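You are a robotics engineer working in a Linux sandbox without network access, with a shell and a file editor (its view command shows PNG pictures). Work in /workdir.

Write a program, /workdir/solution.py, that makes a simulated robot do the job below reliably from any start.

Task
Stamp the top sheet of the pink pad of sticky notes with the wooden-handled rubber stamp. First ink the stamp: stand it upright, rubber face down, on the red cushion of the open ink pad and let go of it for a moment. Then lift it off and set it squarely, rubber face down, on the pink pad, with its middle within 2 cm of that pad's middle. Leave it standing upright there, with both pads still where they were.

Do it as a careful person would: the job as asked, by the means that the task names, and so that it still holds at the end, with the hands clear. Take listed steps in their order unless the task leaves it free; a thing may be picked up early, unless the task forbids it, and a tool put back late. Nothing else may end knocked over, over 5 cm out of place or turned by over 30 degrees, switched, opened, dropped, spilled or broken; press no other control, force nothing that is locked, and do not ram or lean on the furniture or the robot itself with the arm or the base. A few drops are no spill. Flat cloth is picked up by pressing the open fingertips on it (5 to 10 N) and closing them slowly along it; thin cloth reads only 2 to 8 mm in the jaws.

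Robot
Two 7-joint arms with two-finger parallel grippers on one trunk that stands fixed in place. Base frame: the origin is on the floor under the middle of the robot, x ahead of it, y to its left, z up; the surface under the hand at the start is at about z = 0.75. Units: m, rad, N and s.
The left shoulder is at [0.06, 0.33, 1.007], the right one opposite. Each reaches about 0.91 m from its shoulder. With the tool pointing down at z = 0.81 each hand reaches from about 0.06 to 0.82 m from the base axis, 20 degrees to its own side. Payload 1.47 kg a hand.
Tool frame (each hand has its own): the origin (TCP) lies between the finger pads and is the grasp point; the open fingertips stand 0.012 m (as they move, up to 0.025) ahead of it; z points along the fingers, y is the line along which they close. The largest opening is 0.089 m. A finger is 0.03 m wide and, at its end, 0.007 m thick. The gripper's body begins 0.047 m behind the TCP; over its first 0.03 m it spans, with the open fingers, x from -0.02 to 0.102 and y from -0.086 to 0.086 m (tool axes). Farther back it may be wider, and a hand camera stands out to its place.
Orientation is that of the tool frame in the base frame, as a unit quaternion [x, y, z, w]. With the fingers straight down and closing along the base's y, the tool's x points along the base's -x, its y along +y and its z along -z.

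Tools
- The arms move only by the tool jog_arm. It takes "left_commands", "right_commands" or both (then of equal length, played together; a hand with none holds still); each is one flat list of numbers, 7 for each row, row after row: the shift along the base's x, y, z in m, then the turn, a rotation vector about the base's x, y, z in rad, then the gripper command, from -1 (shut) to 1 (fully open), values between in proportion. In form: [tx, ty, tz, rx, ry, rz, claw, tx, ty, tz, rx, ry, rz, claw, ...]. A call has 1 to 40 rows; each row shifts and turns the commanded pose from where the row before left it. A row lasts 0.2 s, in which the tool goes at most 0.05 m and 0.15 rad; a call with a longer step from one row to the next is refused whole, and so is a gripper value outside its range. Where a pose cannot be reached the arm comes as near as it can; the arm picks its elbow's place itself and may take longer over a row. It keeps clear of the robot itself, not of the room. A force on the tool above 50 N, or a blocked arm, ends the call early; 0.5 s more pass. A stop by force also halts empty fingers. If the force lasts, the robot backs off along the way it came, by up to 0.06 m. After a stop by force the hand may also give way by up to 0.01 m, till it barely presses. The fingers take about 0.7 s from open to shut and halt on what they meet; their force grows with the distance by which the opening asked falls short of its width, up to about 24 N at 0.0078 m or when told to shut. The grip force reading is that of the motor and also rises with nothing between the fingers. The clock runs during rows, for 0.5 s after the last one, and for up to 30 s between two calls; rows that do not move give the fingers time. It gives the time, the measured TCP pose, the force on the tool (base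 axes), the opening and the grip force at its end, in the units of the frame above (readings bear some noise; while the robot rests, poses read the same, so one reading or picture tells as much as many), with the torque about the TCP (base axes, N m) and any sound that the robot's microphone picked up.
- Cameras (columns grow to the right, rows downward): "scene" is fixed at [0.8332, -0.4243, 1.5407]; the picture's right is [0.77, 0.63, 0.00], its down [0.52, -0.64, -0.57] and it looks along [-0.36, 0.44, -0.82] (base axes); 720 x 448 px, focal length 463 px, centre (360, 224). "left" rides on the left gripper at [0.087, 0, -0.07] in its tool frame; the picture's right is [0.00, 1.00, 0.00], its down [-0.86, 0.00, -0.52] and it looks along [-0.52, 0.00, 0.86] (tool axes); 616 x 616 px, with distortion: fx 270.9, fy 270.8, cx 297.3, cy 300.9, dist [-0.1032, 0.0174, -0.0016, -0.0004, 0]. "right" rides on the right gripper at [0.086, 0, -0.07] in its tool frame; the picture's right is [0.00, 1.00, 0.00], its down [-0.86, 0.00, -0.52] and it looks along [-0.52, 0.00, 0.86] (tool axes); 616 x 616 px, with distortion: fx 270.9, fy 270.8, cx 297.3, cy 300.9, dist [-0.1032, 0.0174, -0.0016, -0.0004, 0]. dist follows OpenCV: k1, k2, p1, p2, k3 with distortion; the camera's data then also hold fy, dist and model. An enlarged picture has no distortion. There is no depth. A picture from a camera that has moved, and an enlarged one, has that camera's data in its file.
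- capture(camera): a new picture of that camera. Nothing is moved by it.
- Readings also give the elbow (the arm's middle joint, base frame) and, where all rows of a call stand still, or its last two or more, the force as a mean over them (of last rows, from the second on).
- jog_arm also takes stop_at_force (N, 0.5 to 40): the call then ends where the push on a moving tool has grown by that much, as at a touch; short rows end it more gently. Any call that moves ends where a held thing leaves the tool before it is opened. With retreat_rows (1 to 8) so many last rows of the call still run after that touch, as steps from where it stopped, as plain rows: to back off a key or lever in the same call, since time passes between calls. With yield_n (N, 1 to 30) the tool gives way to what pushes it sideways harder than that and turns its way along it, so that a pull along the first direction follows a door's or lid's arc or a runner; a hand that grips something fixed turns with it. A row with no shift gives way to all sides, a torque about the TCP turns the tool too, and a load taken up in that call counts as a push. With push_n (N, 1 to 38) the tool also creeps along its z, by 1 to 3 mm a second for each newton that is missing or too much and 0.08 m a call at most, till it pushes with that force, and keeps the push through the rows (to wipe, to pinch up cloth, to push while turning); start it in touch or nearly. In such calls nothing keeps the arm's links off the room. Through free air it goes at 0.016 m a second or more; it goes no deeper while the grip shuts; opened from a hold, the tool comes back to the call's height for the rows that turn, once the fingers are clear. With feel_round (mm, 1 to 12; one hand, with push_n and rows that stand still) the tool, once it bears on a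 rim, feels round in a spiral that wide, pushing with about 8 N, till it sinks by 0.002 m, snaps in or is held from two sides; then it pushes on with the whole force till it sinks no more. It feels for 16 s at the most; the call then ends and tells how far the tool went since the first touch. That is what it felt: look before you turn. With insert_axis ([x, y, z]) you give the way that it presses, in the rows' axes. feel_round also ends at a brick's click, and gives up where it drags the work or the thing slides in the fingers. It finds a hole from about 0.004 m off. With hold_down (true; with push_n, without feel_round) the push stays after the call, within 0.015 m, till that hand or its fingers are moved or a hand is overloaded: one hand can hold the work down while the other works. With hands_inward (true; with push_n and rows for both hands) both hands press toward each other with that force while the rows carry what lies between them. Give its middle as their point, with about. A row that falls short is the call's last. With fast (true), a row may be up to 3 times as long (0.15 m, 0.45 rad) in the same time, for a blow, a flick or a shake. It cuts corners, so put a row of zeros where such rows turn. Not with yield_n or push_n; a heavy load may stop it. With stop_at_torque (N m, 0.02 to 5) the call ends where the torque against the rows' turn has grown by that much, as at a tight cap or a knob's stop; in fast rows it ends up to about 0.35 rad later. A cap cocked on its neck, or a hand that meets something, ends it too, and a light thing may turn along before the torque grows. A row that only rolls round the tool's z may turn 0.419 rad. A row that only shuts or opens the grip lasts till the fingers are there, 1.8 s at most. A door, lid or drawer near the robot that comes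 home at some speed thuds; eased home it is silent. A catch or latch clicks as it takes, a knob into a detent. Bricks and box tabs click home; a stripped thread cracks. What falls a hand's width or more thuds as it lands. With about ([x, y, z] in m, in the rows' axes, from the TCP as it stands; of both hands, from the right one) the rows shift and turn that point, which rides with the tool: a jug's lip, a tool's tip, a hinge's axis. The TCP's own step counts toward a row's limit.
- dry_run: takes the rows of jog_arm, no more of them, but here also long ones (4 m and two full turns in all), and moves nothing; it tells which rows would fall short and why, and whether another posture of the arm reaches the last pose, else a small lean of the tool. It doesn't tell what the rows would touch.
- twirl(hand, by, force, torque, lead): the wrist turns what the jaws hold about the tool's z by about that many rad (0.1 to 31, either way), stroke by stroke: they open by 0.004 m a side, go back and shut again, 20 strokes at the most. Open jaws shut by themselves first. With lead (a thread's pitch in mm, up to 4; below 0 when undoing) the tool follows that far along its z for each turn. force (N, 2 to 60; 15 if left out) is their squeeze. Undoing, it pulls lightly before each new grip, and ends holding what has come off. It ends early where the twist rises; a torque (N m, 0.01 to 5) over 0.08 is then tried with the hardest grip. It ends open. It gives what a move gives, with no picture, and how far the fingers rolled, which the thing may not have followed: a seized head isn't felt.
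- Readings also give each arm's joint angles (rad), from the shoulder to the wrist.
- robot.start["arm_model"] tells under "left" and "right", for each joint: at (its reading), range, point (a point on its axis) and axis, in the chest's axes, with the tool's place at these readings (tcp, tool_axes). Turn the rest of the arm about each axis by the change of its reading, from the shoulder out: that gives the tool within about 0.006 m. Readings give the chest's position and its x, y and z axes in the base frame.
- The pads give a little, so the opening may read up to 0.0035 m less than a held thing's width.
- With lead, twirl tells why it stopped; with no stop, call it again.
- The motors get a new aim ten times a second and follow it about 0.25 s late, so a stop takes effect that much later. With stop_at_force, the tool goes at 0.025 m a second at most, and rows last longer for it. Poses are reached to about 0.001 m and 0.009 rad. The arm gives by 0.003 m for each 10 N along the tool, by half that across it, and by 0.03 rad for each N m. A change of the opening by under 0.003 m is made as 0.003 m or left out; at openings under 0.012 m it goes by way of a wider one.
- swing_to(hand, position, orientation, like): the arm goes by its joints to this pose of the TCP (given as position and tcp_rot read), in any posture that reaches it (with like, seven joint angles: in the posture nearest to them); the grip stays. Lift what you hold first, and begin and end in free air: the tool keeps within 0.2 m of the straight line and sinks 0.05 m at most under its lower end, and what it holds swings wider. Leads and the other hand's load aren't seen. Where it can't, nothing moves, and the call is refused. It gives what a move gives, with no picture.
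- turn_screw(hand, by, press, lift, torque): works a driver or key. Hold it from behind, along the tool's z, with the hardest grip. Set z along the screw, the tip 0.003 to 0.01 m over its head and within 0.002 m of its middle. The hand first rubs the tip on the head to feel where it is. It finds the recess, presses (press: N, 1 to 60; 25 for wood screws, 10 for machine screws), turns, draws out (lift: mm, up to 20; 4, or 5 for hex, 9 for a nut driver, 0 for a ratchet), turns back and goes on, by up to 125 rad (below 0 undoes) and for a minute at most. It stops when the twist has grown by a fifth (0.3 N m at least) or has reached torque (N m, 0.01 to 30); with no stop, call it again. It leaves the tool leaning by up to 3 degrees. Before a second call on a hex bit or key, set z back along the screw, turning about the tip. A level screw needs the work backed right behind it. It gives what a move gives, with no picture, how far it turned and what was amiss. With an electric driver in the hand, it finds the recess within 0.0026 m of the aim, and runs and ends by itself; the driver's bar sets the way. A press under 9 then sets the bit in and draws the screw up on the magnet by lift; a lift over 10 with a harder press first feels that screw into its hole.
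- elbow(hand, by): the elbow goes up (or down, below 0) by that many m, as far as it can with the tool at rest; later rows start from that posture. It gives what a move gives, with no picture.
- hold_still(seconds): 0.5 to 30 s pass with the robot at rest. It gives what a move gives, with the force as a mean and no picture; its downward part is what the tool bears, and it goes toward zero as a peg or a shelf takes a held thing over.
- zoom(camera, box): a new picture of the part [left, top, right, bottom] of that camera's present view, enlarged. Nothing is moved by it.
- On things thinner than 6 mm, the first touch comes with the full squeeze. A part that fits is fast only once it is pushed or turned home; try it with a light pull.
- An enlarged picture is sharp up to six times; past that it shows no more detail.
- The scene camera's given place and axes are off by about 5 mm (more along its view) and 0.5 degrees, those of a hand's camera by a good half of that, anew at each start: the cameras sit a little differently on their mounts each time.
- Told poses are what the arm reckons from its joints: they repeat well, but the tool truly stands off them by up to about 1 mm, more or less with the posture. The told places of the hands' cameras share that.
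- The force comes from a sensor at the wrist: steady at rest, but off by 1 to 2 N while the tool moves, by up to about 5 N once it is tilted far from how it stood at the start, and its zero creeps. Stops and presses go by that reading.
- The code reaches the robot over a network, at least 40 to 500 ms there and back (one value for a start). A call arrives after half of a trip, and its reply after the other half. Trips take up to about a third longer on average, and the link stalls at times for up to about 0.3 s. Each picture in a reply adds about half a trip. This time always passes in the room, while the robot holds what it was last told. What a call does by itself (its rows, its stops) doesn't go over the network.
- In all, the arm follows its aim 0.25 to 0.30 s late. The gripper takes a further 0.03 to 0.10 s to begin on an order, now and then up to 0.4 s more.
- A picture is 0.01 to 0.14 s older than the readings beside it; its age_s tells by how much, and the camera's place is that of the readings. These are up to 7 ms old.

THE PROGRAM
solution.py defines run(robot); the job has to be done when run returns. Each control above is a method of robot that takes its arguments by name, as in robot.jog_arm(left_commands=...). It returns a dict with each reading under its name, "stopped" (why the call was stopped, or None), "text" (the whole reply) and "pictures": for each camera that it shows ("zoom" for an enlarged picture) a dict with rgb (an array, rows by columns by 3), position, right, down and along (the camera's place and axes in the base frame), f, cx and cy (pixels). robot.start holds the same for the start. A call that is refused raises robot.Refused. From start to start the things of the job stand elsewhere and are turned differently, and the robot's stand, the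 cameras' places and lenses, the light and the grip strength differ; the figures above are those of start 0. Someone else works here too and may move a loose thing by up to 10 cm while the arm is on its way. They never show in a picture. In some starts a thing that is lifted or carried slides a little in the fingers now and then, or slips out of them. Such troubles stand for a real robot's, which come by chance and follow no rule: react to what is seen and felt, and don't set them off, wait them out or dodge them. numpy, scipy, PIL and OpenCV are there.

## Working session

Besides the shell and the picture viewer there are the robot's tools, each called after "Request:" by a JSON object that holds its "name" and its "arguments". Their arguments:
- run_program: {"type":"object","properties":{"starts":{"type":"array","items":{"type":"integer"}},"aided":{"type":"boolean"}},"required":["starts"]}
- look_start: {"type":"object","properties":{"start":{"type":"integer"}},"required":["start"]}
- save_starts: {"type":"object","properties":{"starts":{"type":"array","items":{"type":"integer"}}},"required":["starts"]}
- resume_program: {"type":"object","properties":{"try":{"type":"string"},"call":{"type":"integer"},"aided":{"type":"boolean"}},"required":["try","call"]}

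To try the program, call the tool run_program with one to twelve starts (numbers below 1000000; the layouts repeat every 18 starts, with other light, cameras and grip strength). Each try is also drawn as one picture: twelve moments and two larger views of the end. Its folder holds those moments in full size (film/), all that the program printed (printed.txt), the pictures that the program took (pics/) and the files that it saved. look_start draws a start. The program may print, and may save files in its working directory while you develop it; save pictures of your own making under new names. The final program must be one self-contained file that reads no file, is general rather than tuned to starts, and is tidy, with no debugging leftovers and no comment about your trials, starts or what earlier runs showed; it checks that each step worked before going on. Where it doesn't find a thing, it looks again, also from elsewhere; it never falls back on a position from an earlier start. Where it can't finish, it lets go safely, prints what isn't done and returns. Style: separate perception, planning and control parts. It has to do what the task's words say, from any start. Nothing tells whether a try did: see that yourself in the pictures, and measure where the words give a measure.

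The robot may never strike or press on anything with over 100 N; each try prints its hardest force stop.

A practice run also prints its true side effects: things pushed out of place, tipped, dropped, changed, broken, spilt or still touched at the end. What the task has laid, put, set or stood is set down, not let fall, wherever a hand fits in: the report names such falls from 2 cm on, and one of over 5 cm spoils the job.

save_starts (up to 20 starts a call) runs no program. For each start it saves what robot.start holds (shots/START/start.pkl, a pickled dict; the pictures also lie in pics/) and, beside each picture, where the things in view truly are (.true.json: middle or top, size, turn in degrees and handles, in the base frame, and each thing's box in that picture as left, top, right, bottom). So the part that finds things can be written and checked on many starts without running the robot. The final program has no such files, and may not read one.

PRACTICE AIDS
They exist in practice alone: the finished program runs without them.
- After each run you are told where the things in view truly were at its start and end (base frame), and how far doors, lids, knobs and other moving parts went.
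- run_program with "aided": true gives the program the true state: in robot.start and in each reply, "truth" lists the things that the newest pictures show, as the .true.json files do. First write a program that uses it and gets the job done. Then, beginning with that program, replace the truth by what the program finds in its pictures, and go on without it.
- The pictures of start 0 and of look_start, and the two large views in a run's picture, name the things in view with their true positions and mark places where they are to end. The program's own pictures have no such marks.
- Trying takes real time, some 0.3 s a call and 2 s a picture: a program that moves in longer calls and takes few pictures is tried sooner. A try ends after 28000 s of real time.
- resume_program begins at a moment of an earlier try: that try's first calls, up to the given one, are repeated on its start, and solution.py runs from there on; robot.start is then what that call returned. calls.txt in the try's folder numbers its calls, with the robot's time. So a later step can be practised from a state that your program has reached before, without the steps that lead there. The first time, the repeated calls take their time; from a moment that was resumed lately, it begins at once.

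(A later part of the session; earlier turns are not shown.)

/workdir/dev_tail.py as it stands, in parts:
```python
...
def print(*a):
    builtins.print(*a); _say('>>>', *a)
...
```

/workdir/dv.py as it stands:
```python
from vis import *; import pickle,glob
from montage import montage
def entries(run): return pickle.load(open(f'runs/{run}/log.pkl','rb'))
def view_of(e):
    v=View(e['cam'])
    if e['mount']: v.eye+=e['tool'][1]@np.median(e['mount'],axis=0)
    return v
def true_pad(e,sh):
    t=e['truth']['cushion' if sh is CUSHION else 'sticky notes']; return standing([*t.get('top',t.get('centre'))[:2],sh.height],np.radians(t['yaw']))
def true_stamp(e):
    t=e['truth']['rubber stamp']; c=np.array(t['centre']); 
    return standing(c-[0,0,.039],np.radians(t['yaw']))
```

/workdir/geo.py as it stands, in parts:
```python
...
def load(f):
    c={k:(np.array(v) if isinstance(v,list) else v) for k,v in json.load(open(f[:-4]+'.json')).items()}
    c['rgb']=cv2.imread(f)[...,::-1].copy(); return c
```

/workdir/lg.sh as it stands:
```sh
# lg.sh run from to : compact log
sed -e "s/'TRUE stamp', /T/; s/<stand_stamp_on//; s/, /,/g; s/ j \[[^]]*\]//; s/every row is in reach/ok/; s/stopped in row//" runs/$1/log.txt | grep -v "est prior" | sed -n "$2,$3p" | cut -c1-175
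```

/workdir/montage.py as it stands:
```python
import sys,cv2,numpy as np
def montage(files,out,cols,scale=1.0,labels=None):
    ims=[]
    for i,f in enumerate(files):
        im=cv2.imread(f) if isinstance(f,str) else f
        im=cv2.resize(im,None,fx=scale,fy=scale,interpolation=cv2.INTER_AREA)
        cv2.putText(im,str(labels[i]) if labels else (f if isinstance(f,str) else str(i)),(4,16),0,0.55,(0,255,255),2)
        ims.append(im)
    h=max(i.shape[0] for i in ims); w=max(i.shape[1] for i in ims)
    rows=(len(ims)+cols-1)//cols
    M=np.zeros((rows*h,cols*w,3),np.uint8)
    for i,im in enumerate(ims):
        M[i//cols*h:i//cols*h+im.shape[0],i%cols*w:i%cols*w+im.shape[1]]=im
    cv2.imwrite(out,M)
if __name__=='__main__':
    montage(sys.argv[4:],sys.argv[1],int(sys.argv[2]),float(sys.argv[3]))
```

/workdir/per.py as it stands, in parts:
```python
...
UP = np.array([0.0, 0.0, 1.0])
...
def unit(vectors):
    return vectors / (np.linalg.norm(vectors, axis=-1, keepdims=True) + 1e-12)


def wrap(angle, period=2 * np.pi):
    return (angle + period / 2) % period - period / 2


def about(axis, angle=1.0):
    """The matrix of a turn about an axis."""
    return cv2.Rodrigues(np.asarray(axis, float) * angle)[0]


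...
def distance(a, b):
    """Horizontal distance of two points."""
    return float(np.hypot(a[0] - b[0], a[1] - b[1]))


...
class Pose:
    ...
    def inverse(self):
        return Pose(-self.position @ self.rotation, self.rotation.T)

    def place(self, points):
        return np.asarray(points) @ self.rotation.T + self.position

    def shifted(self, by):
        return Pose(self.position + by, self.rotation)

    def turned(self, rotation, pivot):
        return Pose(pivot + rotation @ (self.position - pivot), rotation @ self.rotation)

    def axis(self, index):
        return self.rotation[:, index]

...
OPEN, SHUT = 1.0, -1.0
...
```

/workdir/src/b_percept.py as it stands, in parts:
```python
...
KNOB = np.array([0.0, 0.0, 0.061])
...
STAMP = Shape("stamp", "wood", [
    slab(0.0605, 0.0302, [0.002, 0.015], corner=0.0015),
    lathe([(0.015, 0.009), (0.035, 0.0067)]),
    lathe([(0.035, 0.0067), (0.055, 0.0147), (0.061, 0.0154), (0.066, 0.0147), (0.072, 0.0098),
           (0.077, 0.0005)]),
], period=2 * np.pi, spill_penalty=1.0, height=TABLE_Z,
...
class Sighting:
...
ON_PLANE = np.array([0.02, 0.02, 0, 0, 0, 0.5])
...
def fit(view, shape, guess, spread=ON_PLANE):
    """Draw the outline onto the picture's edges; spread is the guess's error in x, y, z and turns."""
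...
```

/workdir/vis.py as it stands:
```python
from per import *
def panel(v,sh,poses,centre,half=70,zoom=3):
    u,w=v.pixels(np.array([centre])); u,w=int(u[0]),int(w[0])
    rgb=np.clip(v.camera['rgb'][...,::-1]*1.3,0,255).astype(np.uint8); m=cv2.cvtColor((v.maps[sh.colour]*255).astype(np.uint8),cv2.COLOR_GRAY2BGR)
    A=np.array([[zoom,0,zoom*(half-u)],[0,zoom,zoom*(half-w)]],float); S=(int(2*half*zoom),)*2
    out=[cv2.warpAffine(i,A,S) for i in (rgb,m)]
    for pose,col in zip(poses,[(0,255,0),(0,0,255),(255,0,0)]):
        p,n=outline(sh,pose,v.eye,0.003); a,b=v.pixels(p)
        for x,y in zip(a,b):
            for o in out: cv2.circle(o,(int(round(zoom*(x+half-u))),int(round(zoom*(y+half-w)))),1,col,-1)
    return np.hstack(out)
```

Request:
{"name": "run_program", "arguments": {"starts": [12,15,17,18,19,20,21,22,23,24,25,26], "aided": true}}

```text
start 12: the program ran to its end; ended at 74 s after 46 calls; force stops 0; side effects: none; picture: runs/006_start12/film.png
truly, at the start (base frame, m): rubber stamp middle [0.632, -0.228, 0.789], turned -85.0 degrees; ink pad top [0.553, 0.136, 0.764], turned -57.0 degrees; sticky notes middle [0.677, -0.07, 0.755], turned -99.0 degrees; ink pad middle [0.583, 0.156, 0.758], turned -57.0 degrees; marker pen middle [0.515, -0.192, 0.759], turned -86.0 degrees; order card middle [0.718, 0.165, 0.75], its own corners [[0.685, 0.231, 0.75], [0.676, 0.104, 0.75], [0.751, 0.099, 0.75], [0.76, 0.226, 0.75]], 100% lying open
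truly, at the end (base frame, m): rubber stamp middle [0.677, -0.07, 0.799], turned -101.0 degrees; ink pad top [0.553, 0.136, 0.764], turned -57.0 degrees; sticky notes middle [0.677, -0.07, 0.755], turned -99.0 degrees; marker pen middle [0.515, -0.192, 0.759], turned -86.0 degrees; ink pad middle [0.583, 0.156, 0.758], turned -57.0 degrees; order card middle [0.718, 0.165, 0.75], its own corners [[0.685, 0.231, 0.75], [0.676, 0.104, 0.75], [0.751, 0.099, 0.75], [0.76, 0.226, 0.75]], 100% lying open
Done: the inked stamp stands on the pink pad.

start 15: the program ran to its end; ended at 606 s after 346 calls; force stops 0; side effects: none; picture: runs/006_start15/film.png
truly, at the start (base frame, m): rubber stamp middle [0.566, -0.323, 0.789], turned -85.0 degrees; ink pad top [0.521, 0.046, 0.764], turned -177.0 degrees; sticky notes middle [0.624, -0.423, 0.755], turned 42.0 degrees; ink pad middle [0.523, 0.01, 0.758], turned -177.0 degrees; marker pen middle [0.515, -0.285, 0.759], turned -86.0 degrees; order card middle [0.718, 0.065, 0.75], its own corners [[0.685, 0.131, 0.75], [0.676, 0.004, 0.75], [0.751, -0.001, 0.75], [0.76, 0.126, 0.75]], 100% lying open
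truly, at the end (base frame, m): rubber stamp middle [0.518, 0.042, 0.803], turned 4.0 degrees; ink pad top [0.522, 0.046, 0.764], turned -177.0 degrees; sticky notes middle [0.625, -0.423, 0.755], turned 42.0 degrees; ink pad middle [0.523, 0.01, 0.758], turned -177.0 degrees; order card middle [0.718, 0.065, 0.75], its own corners [[0.685, 0.131, 0.75], [0.676, 0.004, 0.75], [0.751, -0.001, 0.75], [0.76, 0.126, 0.75]], 100% lying open; marker pen middle [0.515, -0.285, 0.759], turned -86.0 degrees
Trying again: the stamp would not settle on the pink pad
Trying again: the stamp would not settle on the pink pad
Trying again: the stamp would not settle on the pink pad
Trying again: the stamp would not settle on the pink pad
Trying again: the stamp would not settle on the pink pad
Trying again: the stamp would not settle on the pink pad
Not done: the stamp was not stood on the pink pad, as 6 attempts failed.

start 17: the program ran to its end; ended at 142 s after 75 calls; force stops 0; side effects: none; picture: runs/006_start17/film.png
truly, at the start (base frame, m): rubber stamp middle [0.599, -0.092, 0.789], turned -85.0 degrees; ink pad top [0.535, 0.101, 0.764], turned -138.0 degrees; sticky notes middle [0.689, -0.103, 0.755], turned -81.0 degrees; marker pen middle [0.515, -0.212, 0.759], turned -86.0 degrees; ink pad middle [0.559, 0.074, 0.758], turned -138.0 degrees; order card middle [0.718, 0.065, 0.75], its own corners [[0.685, 0.131, 0.75], [0.676, 0.004, 0.75], [0.751, -0.001, 0.75], [0.76, 0.126, 0.75]], 100% lying open
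truly, at the end (base frame, m): rubber stamp middle [0.689, -0.104, 0.799], turned -170.0 degrees; ink pad top [0.535, 0.101, 0.764], turned -138.0 degrees; sticky notes middle [0.689, -0.103, 0.755], turned -81.0 degrees; order card middle [0.718, 0.065, 0.75], its own corners [[0.685, 0.131, 0.75], [0.676, 0.004, 0.75], [0.751, -0.001, 0.75], [0.76, 0.126, 0.75]], 100% lying open; marker pen middle [0.515, -0.212, 0.759], turned -86.0 degrees; ink pad middle [0.559, 0.074, 0.758], turned -138.0 degrees
Trying again: the right hand fell short
Done: the inked stamp stands on the pink pad.

start 18: the program ran to its end; ended at 66 s after 46 calls; force stops 0; side effects: none; picture: runs/006_start18/film.png
truly, at the start (base frame, m): rubber stamp middle [0.581, -0.066, 0.789], turned -85.0 degrees; ink pad top [0.535, 0.1, 0.764], turned -45.0 degrees; sticky notes middle [0.769, -0.144, 0.755], turned -160.0 degrees; marker pen middle [0.515, -0.162, 0.759], turned -86.0 degrees; ink pad middle [0.561, 0.126, 0.758], turned -45.0 degrees; order card middle [0.718, 0.165, 0.75], its own corners [[0.685, 0.231, 0.75], [0.676, 0.104, 0.75], [0.751, 0.099, 0.75], [0.76, 0.226, 0.75]], 100% lying open
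truly, at the end (base frame, m): rubber stamp middle [0.771, -0.142, 0.799], turned -72.0 degrees; ink pad top [0.535, 0.1, 0.764], turned -45.0 degrees; sticky notes middle [0.769, -0.144, 0.755], turned -160.0 degrees; marker pen middle [0.515, -0.162, 0.759], turned -86.0 degrees; order card middle [0.718, 0.165, 0.75], its own corners [[0.685, 0.231, 0.75], [0.676, 0.104, 0.75], [0.751, 0.099, 0.75], [0.76, 0.226, 0.75]], 100% lying open; ink pad middle [0.561, 0.126, 0.758], turned -45.0 degrees
Done: the inked stamp stands on the pink pad.

start 19: the program ran to its end; ended at 116 s after 64 calls; force stops 0; side effects: none; picture: runs/006_start19/film.png
truly, at the start (base frame, m): rubber stamp middle [0.517, -0.083, 0.789], turned -85.0 degrees; ink pad top [0.543, 0.13, 0.764], turned 76.0 degrees; sticky notes middle [0.645, -0.119, 0.755], turned -140.0 degrees; ink pad middle [0.508, 0.139, 0.758], turned 76.0 degrees; order card middle [0.668, 0.115, 0.75], its own corners [[0.635, 0.181, 0.75], [0.626, 0.054, 0.75], [0.701, 0.049, 0.75], [0.71, 0.176, 0.75]], 100% lying open; marker pen middle [0.399, -0.12, 0.759], turned -86.0 degrees
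truly, at the end (base frame, m): rubber stamp middle [0.645, -0.119, 0.799], turned -140.0 degrees; ink pad top [0.543, 0.13, 0.764], turned 76.0 degrees; sticky notes middle [0.645, -0.119, 0.755], turned -140.0 degrees; order card middle [0.668, 0.115, 0.75], its own corners [[0.635, 0.181, 0.75], [0.626, 0.054, 0.75], [0.701, 0.049, 0.75], [0.71, 0.176, 0.75]], 100% lying open; marker pen middle [0.399, -0.12, 0.759], turned -86.0 degrees; ink pad middle [0.508, 0.139, 0.758], turned 76.0 degrees
Trying again: stopped in row 5 (right hand): the held thing left the tool; the commanded pose is now the measured one
Done: the inked stamp stands on the pink pad.

start 20: the program ran to its end; ended at 83 s after 46 calls; force stops 0; side effects: none; picture: runs/006_start20/film.png
truly, at the start (base frame, m): rubber stamp middle [0.608, 0.014, 0.789], turned -85.0 degrees; ink pad top [0.486, 0.079, 0.764], turned -164.0 degrees; sticky notes middle [0.595, -0.279, 0.755], turned -23.0 degrees; marker pen middle [0.381, -0.12, 0.759], turned -86.0 degrees; ink pad middle [0.496, 0.044, 0.758], turned -164.0 degrees; order card middle [0.668, 0.115, 0.75], its own corners [[0.635, 0.181, 0.75], [0.626, 0.054, 0.75], [0.701, 0.049, 0.75], [0.71, 0.176, 0.75]], 100% lying open
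truly, at the end (base frame, m): rubber stamp middle [0.595, -0.277, 0.799], turned 157.0 degrees; ink pad top [0.486, 0.079, 0.764], turned -164.0 degrees; sticky notes middle [0.595, -0.279, 0.755], turned -23.0 degrees; marker pen middle [0.381, -0.12, 0.759], turned -86.0 degrees; ink pad middle [0.496, 0.044, 0.758], turned -164.0 degrees; order card middle [0.668, 0.115, 0.75], its own corners [[0.635, 0.181, 0.75], [0.626, 0.054, 0.75], [0.701, 0.049, 0.75], [0.71, 0.176, 0.75]], 100% lying open
Done: the inked stamp stands on the pink pad.

start 21: the program ran to its end; ended at 75 s after 46 calls; force stops 0; side effects: none; picture: runs/006_start21/film.png
truly, at the start (base frame, m): rubber stamp middle [0.698, 0.026, 0.789], turned -85.0 degrees; ink pad top [0.619, 0.178, 0.764], turned 110.0 degrees; sticky notes middle [0.579, -0.282, 0.755], turned 118.0 degrees; ink pad middle [0.585, 0.166, 0.758], turned 110.0 degrees; marker pen middle [0.432, -0.07, 0.759], turned -86.0 degrees; order card middle [0.718, 0.165, 0.75], its own corners [[0.685, 0.231, 0.75], [0.676, 0.104, 0.75], [0.751, 0.099, 0.75], [0.76, 0.226, 0.75]], 100% lying open
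truly, at the end (base frame, m): rubber stamp middle [0.579, -0.282, 0.799], turned -153.0 degrees; ink pad top [0.619, 0.178, 0.764], turned 110.0 degrees; sticky notes middle [0.579, -0.282, 0.755], turned 118.0 degrees; marker pen middle [0.432, -0.07, 0.759], turned -86.0 degrees
Done: the inked stamp stands on the pink pad.

start 22: the program ran to its end; ended at 466 s after 303 calls; force stops 0; side effects: none; picture: runs/006_start22/film.png
truly, at the start (base frame, m): rubber stamp middle [0.762, -0.101, 0.789], turned -85.0 degrees; ink pad top [0.559, 0.093, 0.764], turned 123.0 degrees; sticky notes middle [0.573, -0.458, 0.755], turned -46.0 degrees; marker pen middle [0.515, -0.25, 0.759], turned -86.0 degrees; ink pad middle [0.529, 0.073, 0.758], turned 123.0 degrees
truly, at the end (base frame, m): rubber stamp middle [0.576, -0.458, 0.799], turned -43.0 degrees; ink pad top [0.559, 0.093, 0.764], turned 123.0 degrees; sticky notes middle [0.576, -0.459, 0.755], turned -45.0 degrees; marker pen middle [0.515, -0.25, 0.759], turned -86.0 degrees; red cord middle [0.792, -0.804, 1.011]
Trying again: stopped in row 23 (right hand): the held thing left the tool; the commanded pose is now the measured one
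Trying again: the stamp would not settle on the pink pad
Trying again: the stamp would not settle on the pink pad
Trying again: the stamp would not settle on the pink pad
Done: the inked stamp stands on the pink pad.

start 23: the program ran to its end; ended at 130 s after 64 calls; force stops 0; side effects: none; picture: runs/006_start23/film.png
truly, at the start (base frame, m): rubber stamp middle [0.558, -0.025, 0.789], turned -85.0 degrees; ink pad top [0.722, -0.057, 0.764], turned -75.0 degrees; sticky notes middle [0.66, -0.431, 0.755], turned 155.0 degrees; marker pen middle [0.515, -0.272, 0.759], turned -86.0 degrees; order card middle [0.718, 0.115, 0.75], its own corners [[0.685, 0.181, 0.75], [0.676, 0.054, 0.75], [0.751, 0.049, 0.75], [0.76, 0.176, 0.75]], 100% lying open; ink pad middle [0.757, -0.047, 0.758], turned -75.0 degrees
truly, at the end (base frame, m): rubber stamp middle [0.66, -0.429, 0.799], turned -117.0 degrees; ink pad top [0.722, -0.057, 0.764], turned -75.0 degrees; sticky notes middle [0.66, -0.431, 0.755], turned 155.0 degrees; marker pen middle [0.515, -0.272, 0.759], turned -86.0 degrees; ink pad middle [0.757, -0.047, 0.758], turned -75.0 degrees; red cord middle [0.792, -0.804, 1.011]
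Trying again: stopped in row 6 (right hand): the held thing left the tool; the commanded pose is now the measured one
Done: the inked stamp stands on the pink pad.

start 24: the program ran to its end; ended at 78 s after 46 calls; force stops 0; side effects: none; picture: runs/006_start24/film.png
truly, at the start (base frame, m): rubber stamp middle [0.626, -0.057, 0.789], turned -85.0 degrees; ink pad top [0.597, 0.079, 0.764], turned 64.0 degrees; sticky notes middle [0.697, -0.415, 0.755], turned 155.0 degrees; ink pad middle [0.564, 0.095, 0.758], turned 64.0 degrees; marker pen middle [0.565, -0.171, 0.759], turned -86.0 degrees; order card middle [0.768, 0.115, 0.75], its own corners [[0.735, 0.181, 0.75], [0.726, 0.054, 0.75], [0.801, 0.049, 0.75], [0.81, 0.176, 0.75]], 100% lying open
truly, at the end (base frame, m): rubber stamp middle [0.699, -0.415, 0.799], turned -116.0 degrees; ink pad top [0.597, 0.079, 0.764], turned 64.0 degrees; sticky notes middle [0.697, -0.415, 0.755], turned 155.0 degrees; marker pen middle [0.565, -0.171, 0.759], turned -86.0 degrees
Done: the inked stamp stands on the pink pad.

start 25: the program ran to its end; ended at 82 s after 49 calls; force stops 0; side effects: none; picture: runs/006_start25/film.png
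truly, at the start (base frame, m): rubber stamp middle [0.647, 0.09, 0.789], turned -85.0 degrees; ink pad top [0.432, 0.132, 0.764], turned -90.0 degrees; sticky notes middle [0.74, -0.031, 0.755], turned 143.0 degrees; marker pen middle [0.408, -0.12, 0.759], turned -86.0 degrees; ink pad middle [0.468, 0.132, 0.758], turned -90.0 degrees; order card middle [0.768, 0.115, 0.75], its own corners [[0.735, 0.181, 0.75], [0.726, 0.054, 0.75], [0.801, 0.049, 0.75], [0.81, 0.176, 0.75]], 100% lying open
truly, at the end (base frame, m): rubber stamp middle [0.731, -0.027, 0.799], turned -41.0 degrees; ink pad top [0.432, 0.132, 0.764], turned -90.0 degrees; sticky notes middle [0.74, -0.031, 0.755], turned 143.0 degrees; order card middle [0.768, 0.115, 0.75], its own corners [[0.735, 0.181, 0.75], [0.726, 0.054, 0.75], [0.801, 0.049, 0.75], [0.81, 0.176, 0.75]], 100% lying open; ink pad middle [0.468, 0.132, 0.758], turned -90.0 degrees; marker pen middle [0.408, -0.12, 0.759], turned -86.0 degrees
Done: the inked stamp stands on the pink pad.

start 26: the program ran to its end; ended at 63 s after 46 calls; force stops 0; side effects: none; picture: runs/006_start26/film.png
truly, at the start (base frame, m): rubber stamp middle [0.532, -0.088, 0.789], turned -85.0 degrees; ink pad top [0.544, 0.021, 0.764], turned 75.0 degrees; sticky notes middle [0.773, -0.27, 0.755], turned -141.0 degrees; ink pad middle [0.509, 0.031, 0.758], turned 75.0 degrees; marker pen middle [0.515, -0.275, 0.759], turned -86.0 degrees; order card middle [0.718, 0.065, 0.75], its own corners [[0.685, 0.131, 0.75], [0.676, 0.004, 0.75], [0.751, -0.001, 0.75], [0.76, 0.126, 0.75]], 100% lying open
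truly, at the end (base frame, m): rubber stamp middle [0.773, -0.269, 0.799], turned -142.0 degrees; ink pad top [0.544, 0.021, 0.764], turned 75.0 degrees; sticky notes middle [0.773, -0.27, 0.755], turned -141.0 degrees; marker pen middle [0.515, -0.275, 0.759], turned -86.0 degrees; order card middle [0.718, 0.065, 0.75], its own corners [[0.685, 0.131, 0.75], [0.676, 0.004, 0.75], [0.751, -0.001, 0.75], [0.76, 0.126, 0.75]], 100% lying open; ink pad middle [0.509, 0.031, 0.758], turned 75.0 degrees
Done: the inked stamp stands on the pink pad.
```

```bash
cd /workdir && sh lg.sh 006_start15 50 72 | cut -c1-150; echo; grep -n -B6 -A3 ">>>" runs/006_start17/log.txt | grep -v "est \|capture" | cut -c1-200 | head -12; echo; sh lg.sh 006_start25 42 90 | grep -v "jog\|dry" | cut -c1-150
```

```text
32 jog_a r pick_up t 55.4 [0.523,0.043,0.829] open 0.0311 24.1 F [-0.3,0.1,0.3] 
33 jog_a r pick_up t 56.5 [0.523,0.043,0.856] open 0.0311 23.6 F [-0.1,0.1,-0.3] 
34 capture right pick_up (T[0.521,0.044,0.831],3.0,0,[0.521,0.044,0.853],'cush',[0.521,0.046],-177.0,'notes',[0.624,-0.423],42.0)
      est held stamp [0.52,0.044,0.792] yaw 2 tilt 0 ERR [-1,0,0] -1 score 0.63/0.75
35 dry release_pose<put_on ok
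36 jog_a r put_on t 62.2 [0.625,-0.417,0.857] open 0.0311 24.5 F [-0.1,-0.4,-0.3] 
37 capture right watch<put_on (T[0.623,-0.416,0.831],42.0,0,[0.623,-0.416,0.853],'cush',[0.521,0.046],-177.0,'notes',[0.624,-0.423],42.0)
      est held stamp [0.623,-0.418,0.792] yaw 42 tilt 1 ERR [-1,-1,0] 0 score 0.54/0.65
      est locate1 pink pad [0.623,-0.424,0.76] yaw 42 tilt 0 ERR [-1,-1,0] -0 score 0.71/0.71
38 jog_a r put_on t 63.8 [0.626,-0.424,0.857] open 0.0311 23.7 F [-0.5,0.0,-0.3] 
39 jog_a r put_on t 66.3 [0.626,-0.424,0.825] open 0.0311 24.5 F [0.0,-0.1,0.5] STOP  8 (right hand): the force on the tool changed by as much as was 
40 jog_a r put_on t 67.3 [0.626,-0.424,0.824] open 0.0311 23.7 F [-1.3,0.3,3.5] 
41 capture right watch<put_on (T[0.624,-0.423,0.799],42.0,0,[0.624,-0.423,0.821],'cush',[0.521,0.046],-177.0,'notes',[0.624,-0.423],42.0)
      est held stamp [0.613,-0.419,0.749] yaw 42 tilt 10 ERR [-6,-1,-11] -0 score 0.66/0.63
      est locate1 pink pad [0.623,-0.424,0.76] yaw 41 tilt 0 ERR [-1,-1,0] -1 score 0.78/0.79
42 dry release_pose<put_on ok
43 jog_a r put_on t 69.8 [0.626,-0.419,0.866] open 0.0311 23.5 F [-0.5,-0.1,-0.6] 
44 capture right watch<put_on (T[0.627,-0.422,0.841],42.0,10,[0.625,-0.419,0.862],'cush',[0.521,0.046],-177.0,'notes',[0.624,-0.423],42.0)
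      est held stamp [0.622,-0.423,0.789] yaw 41 tilt 0 ERR [-5,-1,-13] -1 score 0.59/0.64
      est locate1 pink pad [0.623,-0.424,0.76] yaw 41 tilt 0 ERR [-1,-1,0] -1 score 0.68/0.68
45 jog_a r put_on t 71.5 [0.628,-0.42,0.869] open 0.0311 23.9 F [-0.3,0.0,-0.3] 
46 jog_a r put_on t 73.9 [0.626,-0.42,0.828] open 0.0311 24.6 F [-0.1,0.1,-0.1] 
47 capture right watch<put_on (T[0.628,-0.423,0.803],42.0,10,[0.625,-0.42,0.825],'cush',[0.521,0.046],-177.0,'notes',[0.624,-0.423],42.0)

71-42 jog_a r let_go<put_on t 68.5 [0.692, -0.102, 0.822] j [0.45, 1.03, -0.13, 0.88, -0.01, 1.36, -0.74] open 0.0887 0.1 F [-0.3, 0.4, -0.2] 
72-43 jog_a r let_go<put_on t 70.1 [0.696, -0.092, 0.891] j [0.43, 1.2, -0.13, 0.37, 0.0, 1.7, -0.75] open 0.0887 0.0 F [-0.1, 0.5, -0.6] 
73:>>> Trying again: the right hand fell short
74-44 jog_a r free_hand<stand_stamp_on t 71.0 [0.694, -0.093, 0.9] j [0.43, 1.18, -0.13, 0.37, -0.0, 1.71, -0.75] open 0.0887 0.1 F [-0.5, 0.3, -0.2] 
75-45 jog_a r free_hand<stand_stamp_on t 72.0 [0.694, -0.093, 0.9] j [0.43, 1.18, -0.13, 0.37, -0.0, 1.71, -0.75] open 0.0887 0.2 F [-0.5, 0.4, -0.3] 
--
116-71 jog_a r let_go<put_on t 136.8 [0.69, -0.105, 0.822] j [0.38, 0.77, 0.01, 1.38, -0.19, 0.91, -2.02] open 0.0887 0.2 F [-0.3, 0.2, -0.3] 
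117-72 jog_a r let_go<put_on t 138.6 [0.678, -0.096, 0.901] j [0.38, 0.65, 0.03, 1.35, -0.19, 1.06, -2.03] open 0.0887 0.1 F [-0.4, 0.3, -0.2] 
121:>>> Done: the inked stamp stands on the pink pad.
122-74 jog_a r free_hand t 140.8 [0.678, -0.096, 0.969] j [0.38, 0.61, 0.04, 1.21, -0.18, 1.24, -2.05] open 0.0887 0.0 F [-0.2, 0.3, 0.2] 
123-75 jog_a r free_hand t 141.8 [0.678, -0.096, 0.97] j [0.38, 0.61, 0.04, 1.21, -0.18, 1.24, -2.05] open 0.0887 0.2 F [-0.5, 0.5, 0.0] 
124-cpu 50.4

28 capture right hover_over_stamp<pick_up (T[0.431,0.132,0.803],-89.0,0,[0.431,0.132,0.825],'cush',[0.432,0.132],-90.0,'notes',[0.74,-0.031],143.0)
      est locate1 stamp [0.432,0.129,0.764] yaw 91 tilt 0 ERR [1,-3,0] 0 score 0.79/0.72
      plan right heading -70 tilt 25->25 wind 1.03->2.41 slack 0.067 0.056 cost 0.71
32 capture right pick_up (T[0.431,0.132,0.803],-89.0,0,[0.431,0.132,0.825],'cush',[0.432,0.132],-90.0,'notes',[0.74,-0.031],143.0)
      est locate1 stamp [0.432,0.128,0.764] yaw 92 tilt 0 ERR [1,-4,0] 1 score 0.75/0.68
36 capture right pick_up (T[0.431,0.132,0.831],-89.0,0,[0.431,0.132,0.852],'cush',[0.432,0.132],-90.0,'notes',[0.74,-0.031],143.0)
      est held stamp [0.434,0.128,0.785] yaw 92 tilt 7 ERR [2,-9,-8] 1 score 0.68/0.81
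40 capture right watch<put_on (T[0.732,-0.034,0.838],-39.0,7,[0.73,-0.032,0.859],'cush',[0.432,0.132],-90.0,'notes',[0.74,-0.031],143.0)
      est held stamp [0.741,-0.037,0.793] yaw 142 tilt 0 ERR [9,-3,-6] 1 score 0.64/0.76
      est locate1 pink pad [0.739,-0.03,0.76] yaw 53 tilt 0 ERR [-1,1,0] -0 score 0.78/0.80
44 capture right watch<put_on (T[0.73,-0.028,0.802],-39.0,6,[0.729,-0.026,0.824],'cush',[0.432,0.132],-90.0,'notes',[0.74,-0.031],143.0)
      est held stamp [0.74,-0.03,0.757] yaw 144 tilt 0 ERR [10,-2,-6] 3 score 0.73/0.79
      est locate1 pink pad [0.739,-0.031,0.76] yaw 53 tilt 0 ERR [-1,0,0] -0 score 0.43/0.73
47 capture right check_standing (T[0.731,-0.027,0.799],-41.0,0,[0.731,-0.027,0.821],'cush',[0.432,0.132],-90.0,'notes',[0.74,-0.031],143.0)
      est locate1 pink pad [0.739,-0.03,0.76] yaw 53 tilt 0 ERR [-1,1,0] -0 score 0.70/0.73
      est locate1 stamp [0.731,-0.028,0.76] yaw -40 tilt 0 ERR [0,-1,0] 1 score 0.76/0.80
>>> Done: the inked stamp stands on the pink pad.
cpu 13.8
```

```bash
cd /workdir && sh lg.sh 006_start22 76 100 | cut -c1-150; grep -h -A4 "left the tool; the commanded pose is now the measured one" runs/006_*/log.txt | grep "capture scene" | cut -c1-150
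```

```text
54 jog_a r hover_over_stamp<pick_up t 113.8 [0.651,-0.271,0.854] open 0.0887 0.0 F [0.4,0.3,-0.2] 
55 capture right hover_over_stamp<pick_up (T[0.613,-0.316,0.766],-38.0,89,[0.626,-0.298,0.766],'cush',[0.559,0.093],123.0,'notes',[0.573,-0.458],-46.0
      est locate1 stamp [0.591,-0.344,0.766] yaw -39 tilt 90 ERR [3,2,0] -1 score 0.70/0.77
56 dry choose_carry<hover_over_stamp ok
      plan right heading -130 tilt 25->65 wind 0.81->1.03 slack 0.073 0.254 cost 3.64
57 jog_a r pick_up t 118.9 [0.652,-0.27,0.852] open 0.0887 0.0 F [0.3,-0.2,-0.4] 
58 jog_a r pick_up t 122.8 [0.63,-0.296,0.781] open 0.0887 0.1 F [0.5,0.1,-0.6] 
59 capture right pick_up (T[0.613,-0.316,0.766],-38.0,89,[0.626,-0.298,0.766],'cush',[0.559,0.093],123.0,'notes',[0.573,-0.458],-46.0)
      est locate1 stamp [0.595,-0.339,0.766] yaw -50 tilt 90 ERR [12,2,0] -12 score 0.45/0.49
60 jog_a r pick_up t 124.5 [0.637,-0.297,0.781] open 0.0887 0.0 F [0.3,0.5,-0.5] 
61 jog_a r pick_up t 125.9 [0.636,-0.297,0.781] open 0.0312 27.3 F [0.2,0.6,-0.2] 
62 jog_a r pick_up t 127.8 [0.636,-0.298,0.868] open 0.0312 27.7 F [0.3,0.2,-0.9] 
63 capture right pick_up (T[0.615,-0.32,0.853],-44.0,89,[0.631,-0.305,0.854],'cush',[0.559,0.093],123.0,'notes',[0.573,-0.458],-46.0)
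      est held stamp [0.586,-0.341,0.852] yaw -19 tilt 88 ERR [1,3,0] 25 score 0.42/0.48
64 dry release_pose<put_on ok
65 jog_a r put_on t 132.6 [0.575,-0.468,0.86] open 0.0312 27.9 F [1.0,-1.1,-0.6] 
66 capture right watch<put_on (T[0.589,-0.462,0.829],-47.0,7,[0.587,-0.459,0.851],'cush',[0.559,0.093],123.0,'notes',[0.573,-0.458],-46.0)
      est held stamp [0.588,-0.467,0.79] yaw -48 tilt 9 ERR [0,1,0] -1 score 0.44/0.58
      est locate1 pink pad [0.573,-0.459,0.76] yaw 44 tilt 0 ERR [0,-1,0] 0 score 0.41/0.41
67 dry release_pose<put_on ok
68 jog_a r put_on t 134.3 [0.559,-0.47,0.861] open 0.0312 28.2 F [1.0,-1.3,-0.2] 
69 jog_a r put_on t 136.6 [0.559,-0.471,0.83] open 0.0312 28.2 F [0.8,-1.5,-0.1] STOP  8 (right hand): the force on the tool changed by as much as was
70 jog_a r put_on t 137.5 [0.559,-0.47,0.83] open 0.0312 27.7 F [0.4,-1.6,3.3] 
71 capture right watch<put_on (T[0.571,-0.459,0.8],-45.0,3,[0.571,-0.461,0.822],'cush',[0.559,0.093],123.0,'notes',[0.573,-0.458],-46.0)
      est held stamp [0.572,-0.46,0.761] yaw -45 tilt 1 ERR [1,-1,0] -0 score 0.36/0.47
18 capture scene outlooks<find ('TRUE stamp', [0.521, -0.066, 0.789], -99.0, 0, [0.521, -0.066, 0.811], 'cush', [0.543, 0.13], 76.0, 'notes', [0.645, 
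41 capture scene outlooks<find ('TRUE stamp', [0.613, -0.316, 0.766], -38.0, 89, [0.626, -0.298, 0.766], 'cush', [0.559, 0.093], 123.0, 'notes', [0.57
18 capture scene outlooks<find ('TRUE stamp', [0.571, -0.026, 0.789], -72.0, 0, [0.571, -0.026, 0.811], 'cush', [0.722, -0.057], -75.0, 'notes', [0.66
```

```bash
cd /workdir && cat > t9.py <<'E'
from dv import *; import sys
for pat in sys.argv[1:]:
  for f in sorted(glob.glob(f'runs/{pat}/log.pkl')):
    prev=None; out=[]
    for e in pickle.load(open(f,'rb')):
        if not e['tool'] or not e['truth']: continue
        if e['tool'][2]!=SHUT or not (e['tag'].startswith('watch') or e['tag'].startswith('pick_up')):
            if e['tag'].startswith('pick_up'): prev=Pose(*e['tool'][:2]).inverse().place(e['truth']['rubber stamp']['handles'][0])*1000
            continue
        t=e['truth']['rubber stamp']; T=Pose(*e['tool'][:2]); k=T.inverse().place(t['handles'][0])*1000
        if prev is not None and np.abs(k-prev).max()>2.3: out.append((e['n'],e['tag'][:5],prev.round().tolist(),k.round().tolist(),t['tilt']))
        prev=k
    if out: print(f.split('/')[1],out[:5])
E
python3 t9.py '005_*' '006_*'; grep -h "jog_a" runs/00[56]_*/log.txt | awk '{for(i=1;i<=NF;i++) if($i=="open" && $(i+1)>0.02 && $(i+1)<0.05 && $(i+2)<17) print}' | sed 's/ j \[[^]]*\]//' | cut -c1-150 | head
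```

```text
006_start12 [(13, 'pick_', [-1.0, 1.0, 3.0], [-1.0, -0.0, 5.0], 0)]
006_start15 [(34, 'pick_', [-1.0, -3.0, 3.0], [-1.0, 1.0, 3.0], 0)]
006_start17 [(20, 'watch', [2.0, -0.0, 3.0], [2.0, -0.0, 1.0], 4)]
006_start18 [(37, 'watch', [-1.0, 1.0, 4.0], [1.0, 1.0, 5.0], 4)]
006_start22 [(63, 'pick_', [2.0, -1.0, 15.0], [-2.0, 1.0, 17.0], 89), (142, 'pick_', [-1.0, -2.0, 16.0], [-3.0, -0.0, 20.0], 89), (218, 'pick_', [1.0, -2.0, 16.0], [-2.0, 1.0, 17.0], 89)]
006_start23 [(52, 'pick_', [5.0, -1.0, 0.0], [4.0, -0.0, 4.0], 0)]
51 jog_a r pick_up<stand_stamp_on t 111.9 [0.725, -0.056, 0.857] open 0.0312 13.1 F [0.3, 0.0, -0.8] 
```

```bash
cd /workdir && sh lg.sh 006_start17 20 36 | cut -c1-140; echo; sh lg.sh 006_start18 54 70 | cut -c1-140; echo;  sh lg.sh 006_start23 72 84 | cut -c1-140
```

```text
13 capture right pick_up (T[0.599,-0.092,0.831],-85.0,0,[0.599,-0.092,0.853],'cush',[0.535,0.101],-138.0,'notes',[0.689,-0.103],-81.0)
      est held stamp [0.6,-0.092,0.792] yaw -85 tilt 0 ERR [1,0,0] -0 score 0.61/0.78
14 dry release_pose<put_on ok
15 jog_a r put_on t 34.1 [0.538,0.1,0.855] open 0.0308 28.0 F [-0.2,0.7,-0.7] 
16 capture right watch<put_on (T[0.537,0.101,0.83],-138.0,0,[0.537,0.101,0.852],'cush',[0.535,0.101],-138.0,'notes',[0.689,-0.103],-81.0)
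      est held stamp [0.536,0.103,0.791] yaw -137 tilt 0 ERR [-1,2,0] 1 score 0.58/0.67
      est locate1 ink cushion [0.534,0.102,0.764] yaw 42 tilt 0 ERR [-1,1,0] -0 score 0.62/0.53
17 jog_a r put_on t 36.0 [0.535,0.099,0.856] open 0.0308 28.0 F [-0.4,0.4,-0.8] 
18 jog_a r put_on t 38.5 [0.535,0.099,0.828] open 0.0308 27.7 F [-0.4,0.7,0.9] STOP  8 (right hand): the force on the tool changed by as muc
19 jog_a r put_on t 39.5 [0.535,0.099,0.828] open 0.0308 27.9 F [-0.6,-0.2,3.0] 
20 capture right watch<put_on (T[0.536,0.101,0.805],-138.0,4,[0.534,0.101,0.827],'cush',[0.535,0.101],-138.0,'notes',[0.689,-0.103],-81.0)
      est held stamp [0.537,0.103,0.764] yaw -139 tilt 0 ERR [1,2,-2] -1 score 0.54/0.50
      est locate1 ink cushion [0.534,0.102,0.764] yaw 42 tilt 0 ERR [-1,1,0] -0 score 0.63/0.57
21 jog_a r let_go<put_on t 42.4 [0.534,0.099,0.827] open 0.0887 0.0 F [-0.2,0.3,-0.5] 
22 jog_a r let_go<put_on t 44.0 [0.53,0.112,0.905] open 0.0887 0.1 F [0.1,0.5,-0.5] 
23 capture right check_standing (T[0.534,0.101,0.803],-138.0,0,[0.534,0.101,0.825],'cush',[0.535,0.101],-138.0,'notes',[0.689,-0.103],-81.0)
      est locate1 ink cushion [0.534,0.101,0.764] yaw 42 tilt 0 ERR [-1,0,0] -0 score 0.76/0.66

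35 dry release_pose<put_on ok
36 jog_a r put_on t 55.6 [0.767,-0.146,0.856] open 0.0307 24.5 F [0.5,0.7,-0.3] 
37 capture right watch<put_on (T[0.769,-0.146,0.83],-68.0,4,[0.768,-0.145,0.851],'cush',[0.535,0.1],-45.0,'notes',[0.769,-0.144],-160.0)
      est held stamp [0.766,-0.148,0.792] yaw -67 tilt 0 ERR [-3,-2,1] 1 score 0.52/0.49
      est locate1 pink pad [0.767,-0.144,0.76] yaw 20 tilt 0 ERR [-2,0,0] -0 score 0.74/0.71
38 jog_a r put_on t 56.9 [0.769,-0.142,0.856] open 0.0307 24.9 F [-0.1,0.1,-0.1] 
39 jog_a r put_on t 59.1 [0.769,-0.141,0.827] open 0.0307 24.7 F [-0.2,0.3,0.7] STOP  8 (right hand): the force on the tool changed by as mu
40 jog_a r put_on t 59.9 [0.769,-0.141,0.827] open 0.0307 24.4 F [-1.0,-0.2,2.8] 
41 capture right watch<put_on (T[0.77,-0.142,0.801],-72.0,3,[0.77,-0.14,0.822],'cush',[0.535,0.1],-45.0,'notes',[0.769,-0.144],-160.0)
      est held stamp [0.768,-0.143,0.763] yaw -70 tilt 0 ERR [-3,-1,1] 2 score 0.57/0.49
      est locate1 pink pad [0.767,-0.144,0.76] yaw 20 tilt 0 ERR [-2,0,0] -0 score 0.76/0.72
42 jog_a r let_go<put_on t 62.0 [0.769,-0.141,0.825] open 0.0888 0.0 F [-0.3,0.2,0.2] 
43 jog_a r let_go<put_on t 63.6 [0.745,-0.128,0.901] open 0.0888 0.0 F [-0.2,0.3,0.0] 
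44 capture right check_standing (T[0.771,-0.142,0.799],-72.0,0,[0.771,-0.142,0.821],'cush',[0.535,0.1],-45.0,'notes',[0.769,-0.144],-160.0)
      est locate1 pink pad [0.767,-0.143,0.76] yaw 20 tilt 0 ERR [-2,1,0] -0 score 0.69/0.72
      est locate1 stamp [0.768,-0.141,0.76] yaw -72 tilt 0 ERR [-3,1,0] 0 score 0.75/0.80
>>> Done: the inked stamp stands on the pink pad.

48 capture right pick_up (T[0.723,-0.057,0.803],-75.0,0,[0.723,-0.057,0.825],'cush',[0.722,-0.057],-75.0,'notes',[0.66,-0.431],155.0)
      est locate1 stamp [0.724,-0.057,0.764] yaw -75 tilt 0 ERR [1,0,0] 0 score 0.57/0.63
49 jog_a r pick_up t 109.0 [0.725,-0.057,0.828] open 0.0887 0.1 F [-0.2,0.2,-0.4] 
50 jog_a r pick_up t 110.6 [0.725,-0.056,0.829] open 0.0312 27.7 F [0.2,0.3,-0.3] 
51 jog_a r pick_up t 111.9 [0.725,-0.056,0.857] open 0.0312 13.1 F [0.3,0.0,-0.8] 
52 capture right pick_up (T[0.723,-0.056,0.831],-75.0,0,[0.723,-0.056,0.852],'cush',[0.722,-0.057],-75.0,'notes',[0.66,-0.431],155.0)
      est held stamp [0.725,-0.057,0.793] yaw -74 tilt 0 ERR [2,-1,1] 1 score 0.61/0.80
53 dry release_pose<put_on ok
54 jog_a r put_on t 117.1 [0.659,-0.435,0.856] open 0.0308 27.8 F [0.5,0.7,-0.1] 
55 capture right watch<put_on (T[0.658,-0.434,0.83],-118.0,1,[0.658,-0.434,0.852],'cush',[0.722,-0.057],-75.0,'notes',[0.66,-0.431],155.0)
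      est held stamp [0.658,-0.436,0.791] yaw -117 tilt 0 ERR [0,-2,0] 1 score 0.62/0.70
      est locate1 pink pad [0.66,-0.432,0.76] yaw 64 tilt 0 ERR [0,-1,0] -1 score 0.72/0.75
56 jog_a r put_on t 119.0 [0.661,-0.432,0.857] open 0.0308 28.0 F [0.4,0.1,-0.4] 
```

```bash
cd /workdir && cat > t10.py <<'E'
from dv import *; import sys,collections
def true_face(t):
    c=np.array(t['centre']); k=np.array(t['handles'][0]); d=(k-c)[:2]; a=np.radians(t['tilt'])
    ax=np.append(unit(d)*np.sin(a),np.cos(a)) if d.any() else UP
    return c-0.039*ax,ax
def cases(pats):
  for pat in pats:
    for f in sorted(glob.glob(f'runs/{pat}/log.pkl')):
      cnt=0
      for e in pickle.load(open(f,'rb')):
        if not e['tool'] or not e['truth'] or e['tool'][2]!=SHUT or not e['held']: continue
        if e['tag'].startswith('pick_up'): held=Pose(*e['held']); cnt=0
        elif not e['tag'].startswith('watch'): continue
        cnt+=1
        if cnt>5: continue
        e['name']=f.split('/')[1]+':%d'%e['n']; yield e,held
def variant(v,exp,axis,spread,angles,drops):
    knob=exp.place(KNOB)
    G=[exp.turned(about(axis,a),knob).shifted(-d*UP) for a in angles for d in drops]
    return max((fit(v,STAMP,g,np.array(spread)) for g in G),key=lambda s:s.score)
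V={'prior':lambda v,x,a:Sighting(x,0,0),
   'plane':lambda v,x,a:fit(v,STAMP,x,ON_PLANE/4),
   'c0.3':lambda v,x,a:variant(v,x,a,[.0003,.0003,.004,.1,.1,.1],[0],[0]),
   'c0.1':lambda v,x,a:variant(v,x,a,[.0001,.0001,.004,.1,.1,.1],[0],[0]),
   'c0.1multi':lambda v,x,a:variant(v,x,a,[.0001,.0001,.004,.1,.1,.1],[-.2,0,.2],[0]),
   'tiltonly':lambda v,x,a:variant(v,x,a,[.0001,.0001,.0001,.1,.1,.1],[0],[0]),
}
if __name__=='__main__':
  R=collections.defaultdict(list); N=[]
  for e,held in cases(sys.argv[1:]):
    T=Pose(*e['tool'][:2]); v=view_of(e); t=e['truth']['rubber stamp']; face,ax=true_face(t); N.append((e['name'],t['tilt']))
    for k,f in V.items():
        s=f(v,T@held,T.axis(1)); p=s.pose
        R[k].append([1000*distance(p.position,face),1000*abs(p.position[2]-face[2]),np.degrees(np.arccos(min(1,p.axis(2)@ax))),abs(np.degrees(wrap(p.yaw-np.radians(t['yaw']),np.pi))),s.score])
  np.set_printoptions(suppress=True,precision=1,linewidth=200)
  fallen=np.array(['start22' in n[0] and int(n[0].split(':')[1])>60 for n in N])
  for k,r in R.items():
    r=np.array(r); q=r[~fallen]; print(k.ljust(10),len(q),'med',np.median(q,0)[:4],'p95',np.percentile(q,95,axis=0)[:4],'max',q.max(0)[:4],'minscore %.2f'%q[:,4].min(),'| fallen med',np.median(r[fallen],0)[:4] if fallen.any() else '',r[fallen].max(0)[:4] if fallen.any() else '')
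  r=np.array(R['c0.1multi'])
  for i in np.argsort(-r[:,2]*~fallen)[:8]: print(N[i],r[i],np.array(R['prior'][i]))
E
python3 t10.py '005_*' '006_*'
```

```text
prior      128 med [1.1 0.3 0.2 0.4] p95 [3.8 1.3 3.  2.3] max [5.4 2.6 5.4 3.3] minscore 0.00 | fallen med [10.3  7.9 10.7  0.5] [14.2  9.3 13.1 58.8]
plane      128 med [1.5 0.3 0.2 0.4] p95 [2.9 1.3 3.  2.3] max [4.9 2.6 5.5 5.6] minscore 0.26 | fallen med [11.1  7.9  7.2  1.7] [16.1  9.3 13.1 62.8]
c0.3       128 med [1.6 0.6 1.3 0.4] p95 [3.4 1.7 3.3 1.5] max [8.6 3.6 5.9 2. ] minscore 0.36 | fallen med [6.9 5.9 6.8 1.6] [14.2  8.3 12.5 15.6]
c0.1       128 med [1.6 0.6 1.3 0.5] p95 [3.4 1.7 3.4 1.5] max [8.6 3.5 5.9 2. ] minscore 0.36 | fallen med [6.9 5.9 6.8 1.6] [14.3  8.3 12.5 15.4]
c0.1multi  128 med [1.7 0.8 1.4 0.5] p95 [3.6 2.1 3.8 1.6] max [16.2  5.3 15.2  2.3] minscore 0.39 | fallen med [6.9 5.9 6.8 1.6] [14.  10.1 12.8 14.4]
tiltonly   128 med [1.8 0.3 1.4 0.5] p95 [3.5 1.3 3.8 1.7] max [6.9 2.6 7.1 2.4] minscore 0.35 | fallen med [6.7 8.  6.7 1.6] [13.8  9.1 12.5 81.7]
('006_start20:20', 0) [16.2  1.5 15.2  1.   0.4] [0.2 0.1 0.1 0.1 0. ]
('006_start25:44', 6) [8.6 2.2 5.9 1.4 0.7] [5.  0.5 2.5 1.5 0. ]
('006_start25:36', 0) [9.1 5.3 5.4 0.7 0.7] [3.3 0.3 0.  0.9 0. ]
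('006_start15:101', 9) [2.5 0.6 4.2 0.3 0.5] [2.7 0.6 1.3 0.3 0. ]
('006_start25:40', 7) [7.5 3.  3.9 0.1 0.6] [3.8 0.3 0.4 1.  0. ]
('006_start15:16', 0) [2.8 1.3 3.8 0.9 0.6] [2.1 0.4 0.3 0.1 0. ]
('006_start23:59', 1) [1.4 2.2 3.8 0.6 0.6] [4.  0.5 0.  3.1 0. ]
('006_start15:155', 10) [3.6 1.9 3.7 0.7 0.5] [0.5 0.  0.8 0.3 0. ]
```

```bash
cd /workdir && sh lg.sh 006_start22 101 150 | grep -v "dry\|pink pad" | sed "s/'cush.*//" | cut -c1-130; python3 - <<'E'
from dv import *
ims=[]
for e in entries('006_start22'):
    if e['n'] in (55,59,63,66,71,142):
        v=view_of(e); t=e['truth']['rubber stamp']; H=[Pose(*e['tool'][:2])@Pose(*e['held'])] if e['tool'][2]==SHUT else []
        ims.append(panel(v,STAMP,H,np.array(t['centre']),130,1.25))
montage(ims,'pics/m.png',2,1)
E
```

```text
72 capture scene watch<put_on (T[0.571,-0.459,0.8],-45.0,3,[0.571,-0.46,0.822],
73 capture left watch<put_on (T[0.571,-0.459,0.8],-45.0,3,[0.571,-0.46,0.822],
74 capture right watch<put_on (T[0.571,-0.459,0.8],-45.0,3,[0.571,-0.46,0.822],
75 jog_a r put_on t 140.6 [0.575,-0.47,0.859] open 0.0312 27.8 F [1.0,-1.2,-0.5] 
76 capture right watch<put_on (T[0.586,-0.458,0.829],-46.0,4,[0.586,-0.459,0.851],
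      est held stamp [0.587,-0.459,0.79] yaw -46 tilt 1 ERR [1,-1,0] 0 score 0.47/0.54
77 jog_a r put_on t 142.0 [0.561,-0.469,0.862] open 0.0312 27.5 F [0.9,-1.5,-0.4] 
78 jog_a r put_on t 144.3 [0.561,-0.47,0.83] open 0.0312 27.7 F [1.0,-1.4,0.2] STOP  8 (right hand): the force on the tool changed
79 jog_a r put_on t 145.2 [0.561,-0.47,0.83] open 0.0312 27.9 F [0.1,-0.9,3.9] 
80 capture right watch<put_on (T[0.572,-0.46,0.8],-46.0,2,[0.573,-0.46,0.822],
      est held stamp [0.572,-0.461,0.761] yaw -47 tilt 0 ERR [0,-1,0] -1 score 0.39/0.48
81 capture scene watch<put_on (T[0.573,-0.46,0.8],-46.0,2,[0.573,-0.46,0.822],
82 capture left watch<put_on (T[0.573,-0.46,0.8],-46.0,2,[0.573,-0.46,0.822],
83 capture right watch<put_on (T[0.573,-0.46,0.8],-46.0,2,[0.573,-0.46,0.822],
84 jog_a r put_on t 148.0 [0.576,-0.47,0.86] open 0.0307 28.0 F [1.1,-1.4,-0.3] 
85 capture right watch<put_on (T[0.586,-0.458,0.83],-44.0,5,[0.587,-0.46,0.852],
      est held stamp [0.586,-0.46,0.791] yaw -45 tilt 0 ERR [1,-2,0] -1 score 0.45/0.43
86 jog_a r put_on t 149.4 [0.562,-0.468,0.861] open 0.0307 28.0 F [0.9,-1.3,-0.3] 
87 jog_a r put_on t 151.7 [0.562,-0.468,0.831] open 0.0307 28.1 F [1.1,-1.7,0.4] STOP  8 (right hand): the force on the tool chang
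88 jog_a r put_on t 152.5 [0.561,-0.468,0.831] open 0.0307 28.4 F [1.0,-1.0,4.4] 
89 capture right watch<put_on (T[0.572,-0.457,0.801],-45.0,5,[0.573,-0.459,0.823],
      est held stamp [0.572,-0.459,0.762] yaw -46 tilt 0 ERR [0,-2,0] -1 score 0.38/0.47
90 capture scene watch<put_on (T[0.572,-0.457,0.801],-45.0,5,[0.573,-0.459,0.823],
91 capture left watch<put_on (T[0.572,-0.457,0.801],-45.0,5,[0.573,-0.459,0.823],
92 capture right watch<put_on (T[0.572,-0.458,0.801],-45.0,5,[0.573,-0.459,0.823],
93 jog_a r put_on t 155.6 [0.575,-0.469,0.859] open 0.0307 27.8 F [0.9,-1.4,-0.6] 
94 capture right watch<put_on (T[0.585,-0.458,0.829],-45.0,5,[0.587,-0.459,0.851],
      est held stamp [0.585,-0.46,0.79] yaw -46 tilt 0 ERR [0,-2,0] -1 score 0.43/0.43
95 jog_a r put_on t 157.0 [0.564,-0.468,0.861] open 0.0307 27.9 F [1.0,-1.6,-0.4] 
96 jog_a r put_on t 159.3 [0.563,-0.469,0.831] open 0.0307 28.6 F [1.1,-1.6,0.5] STOP  8 (right hand): the force on the tool chang
97 jog_a r put_on t 160.2 [0.563,-0.469,0.83] open 0.0307 27.8 F [-0.3,-1.0,4.4] 
98 capture right watch<put_on (T[0.574,-0.458,0.801],-46.0,4,[0.575,-0.459,0.823],
      est held stamp [0.574,-0.46,0.761] yaw -47 tilt 0 ERR [0,-2,-1] -1 score 0.37/0.43
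99 capture scene watch<put_on (T[0.574,-0.458,0.801],-46.0,4,[0.575,-0.459,0.823],
100 capture left watch<put_on (T[0.574,-0.458,0.801],-46.0,4,[0.575,-0.459,0.823],
101 capture right watch<put_on (T[0.574,-0.458,0.801],-46.0,4,[0.575,-0.459,0.823],
102 jog_a r put_on t 163.1 [0.576,-0.468,0.859] open 0.0307 28.3 F [0.8,-1.4,-0.3] 
103 capture right watch<put_on (T[0.587,-0.457,0.83],-45.0,5,[0.588,-0.459,0.852],
      est held stamp [0.587,-0.46,0.79] yaw -46 tilt 0 ERR [0,-3,-1] -1 score 0.42/0.43
```

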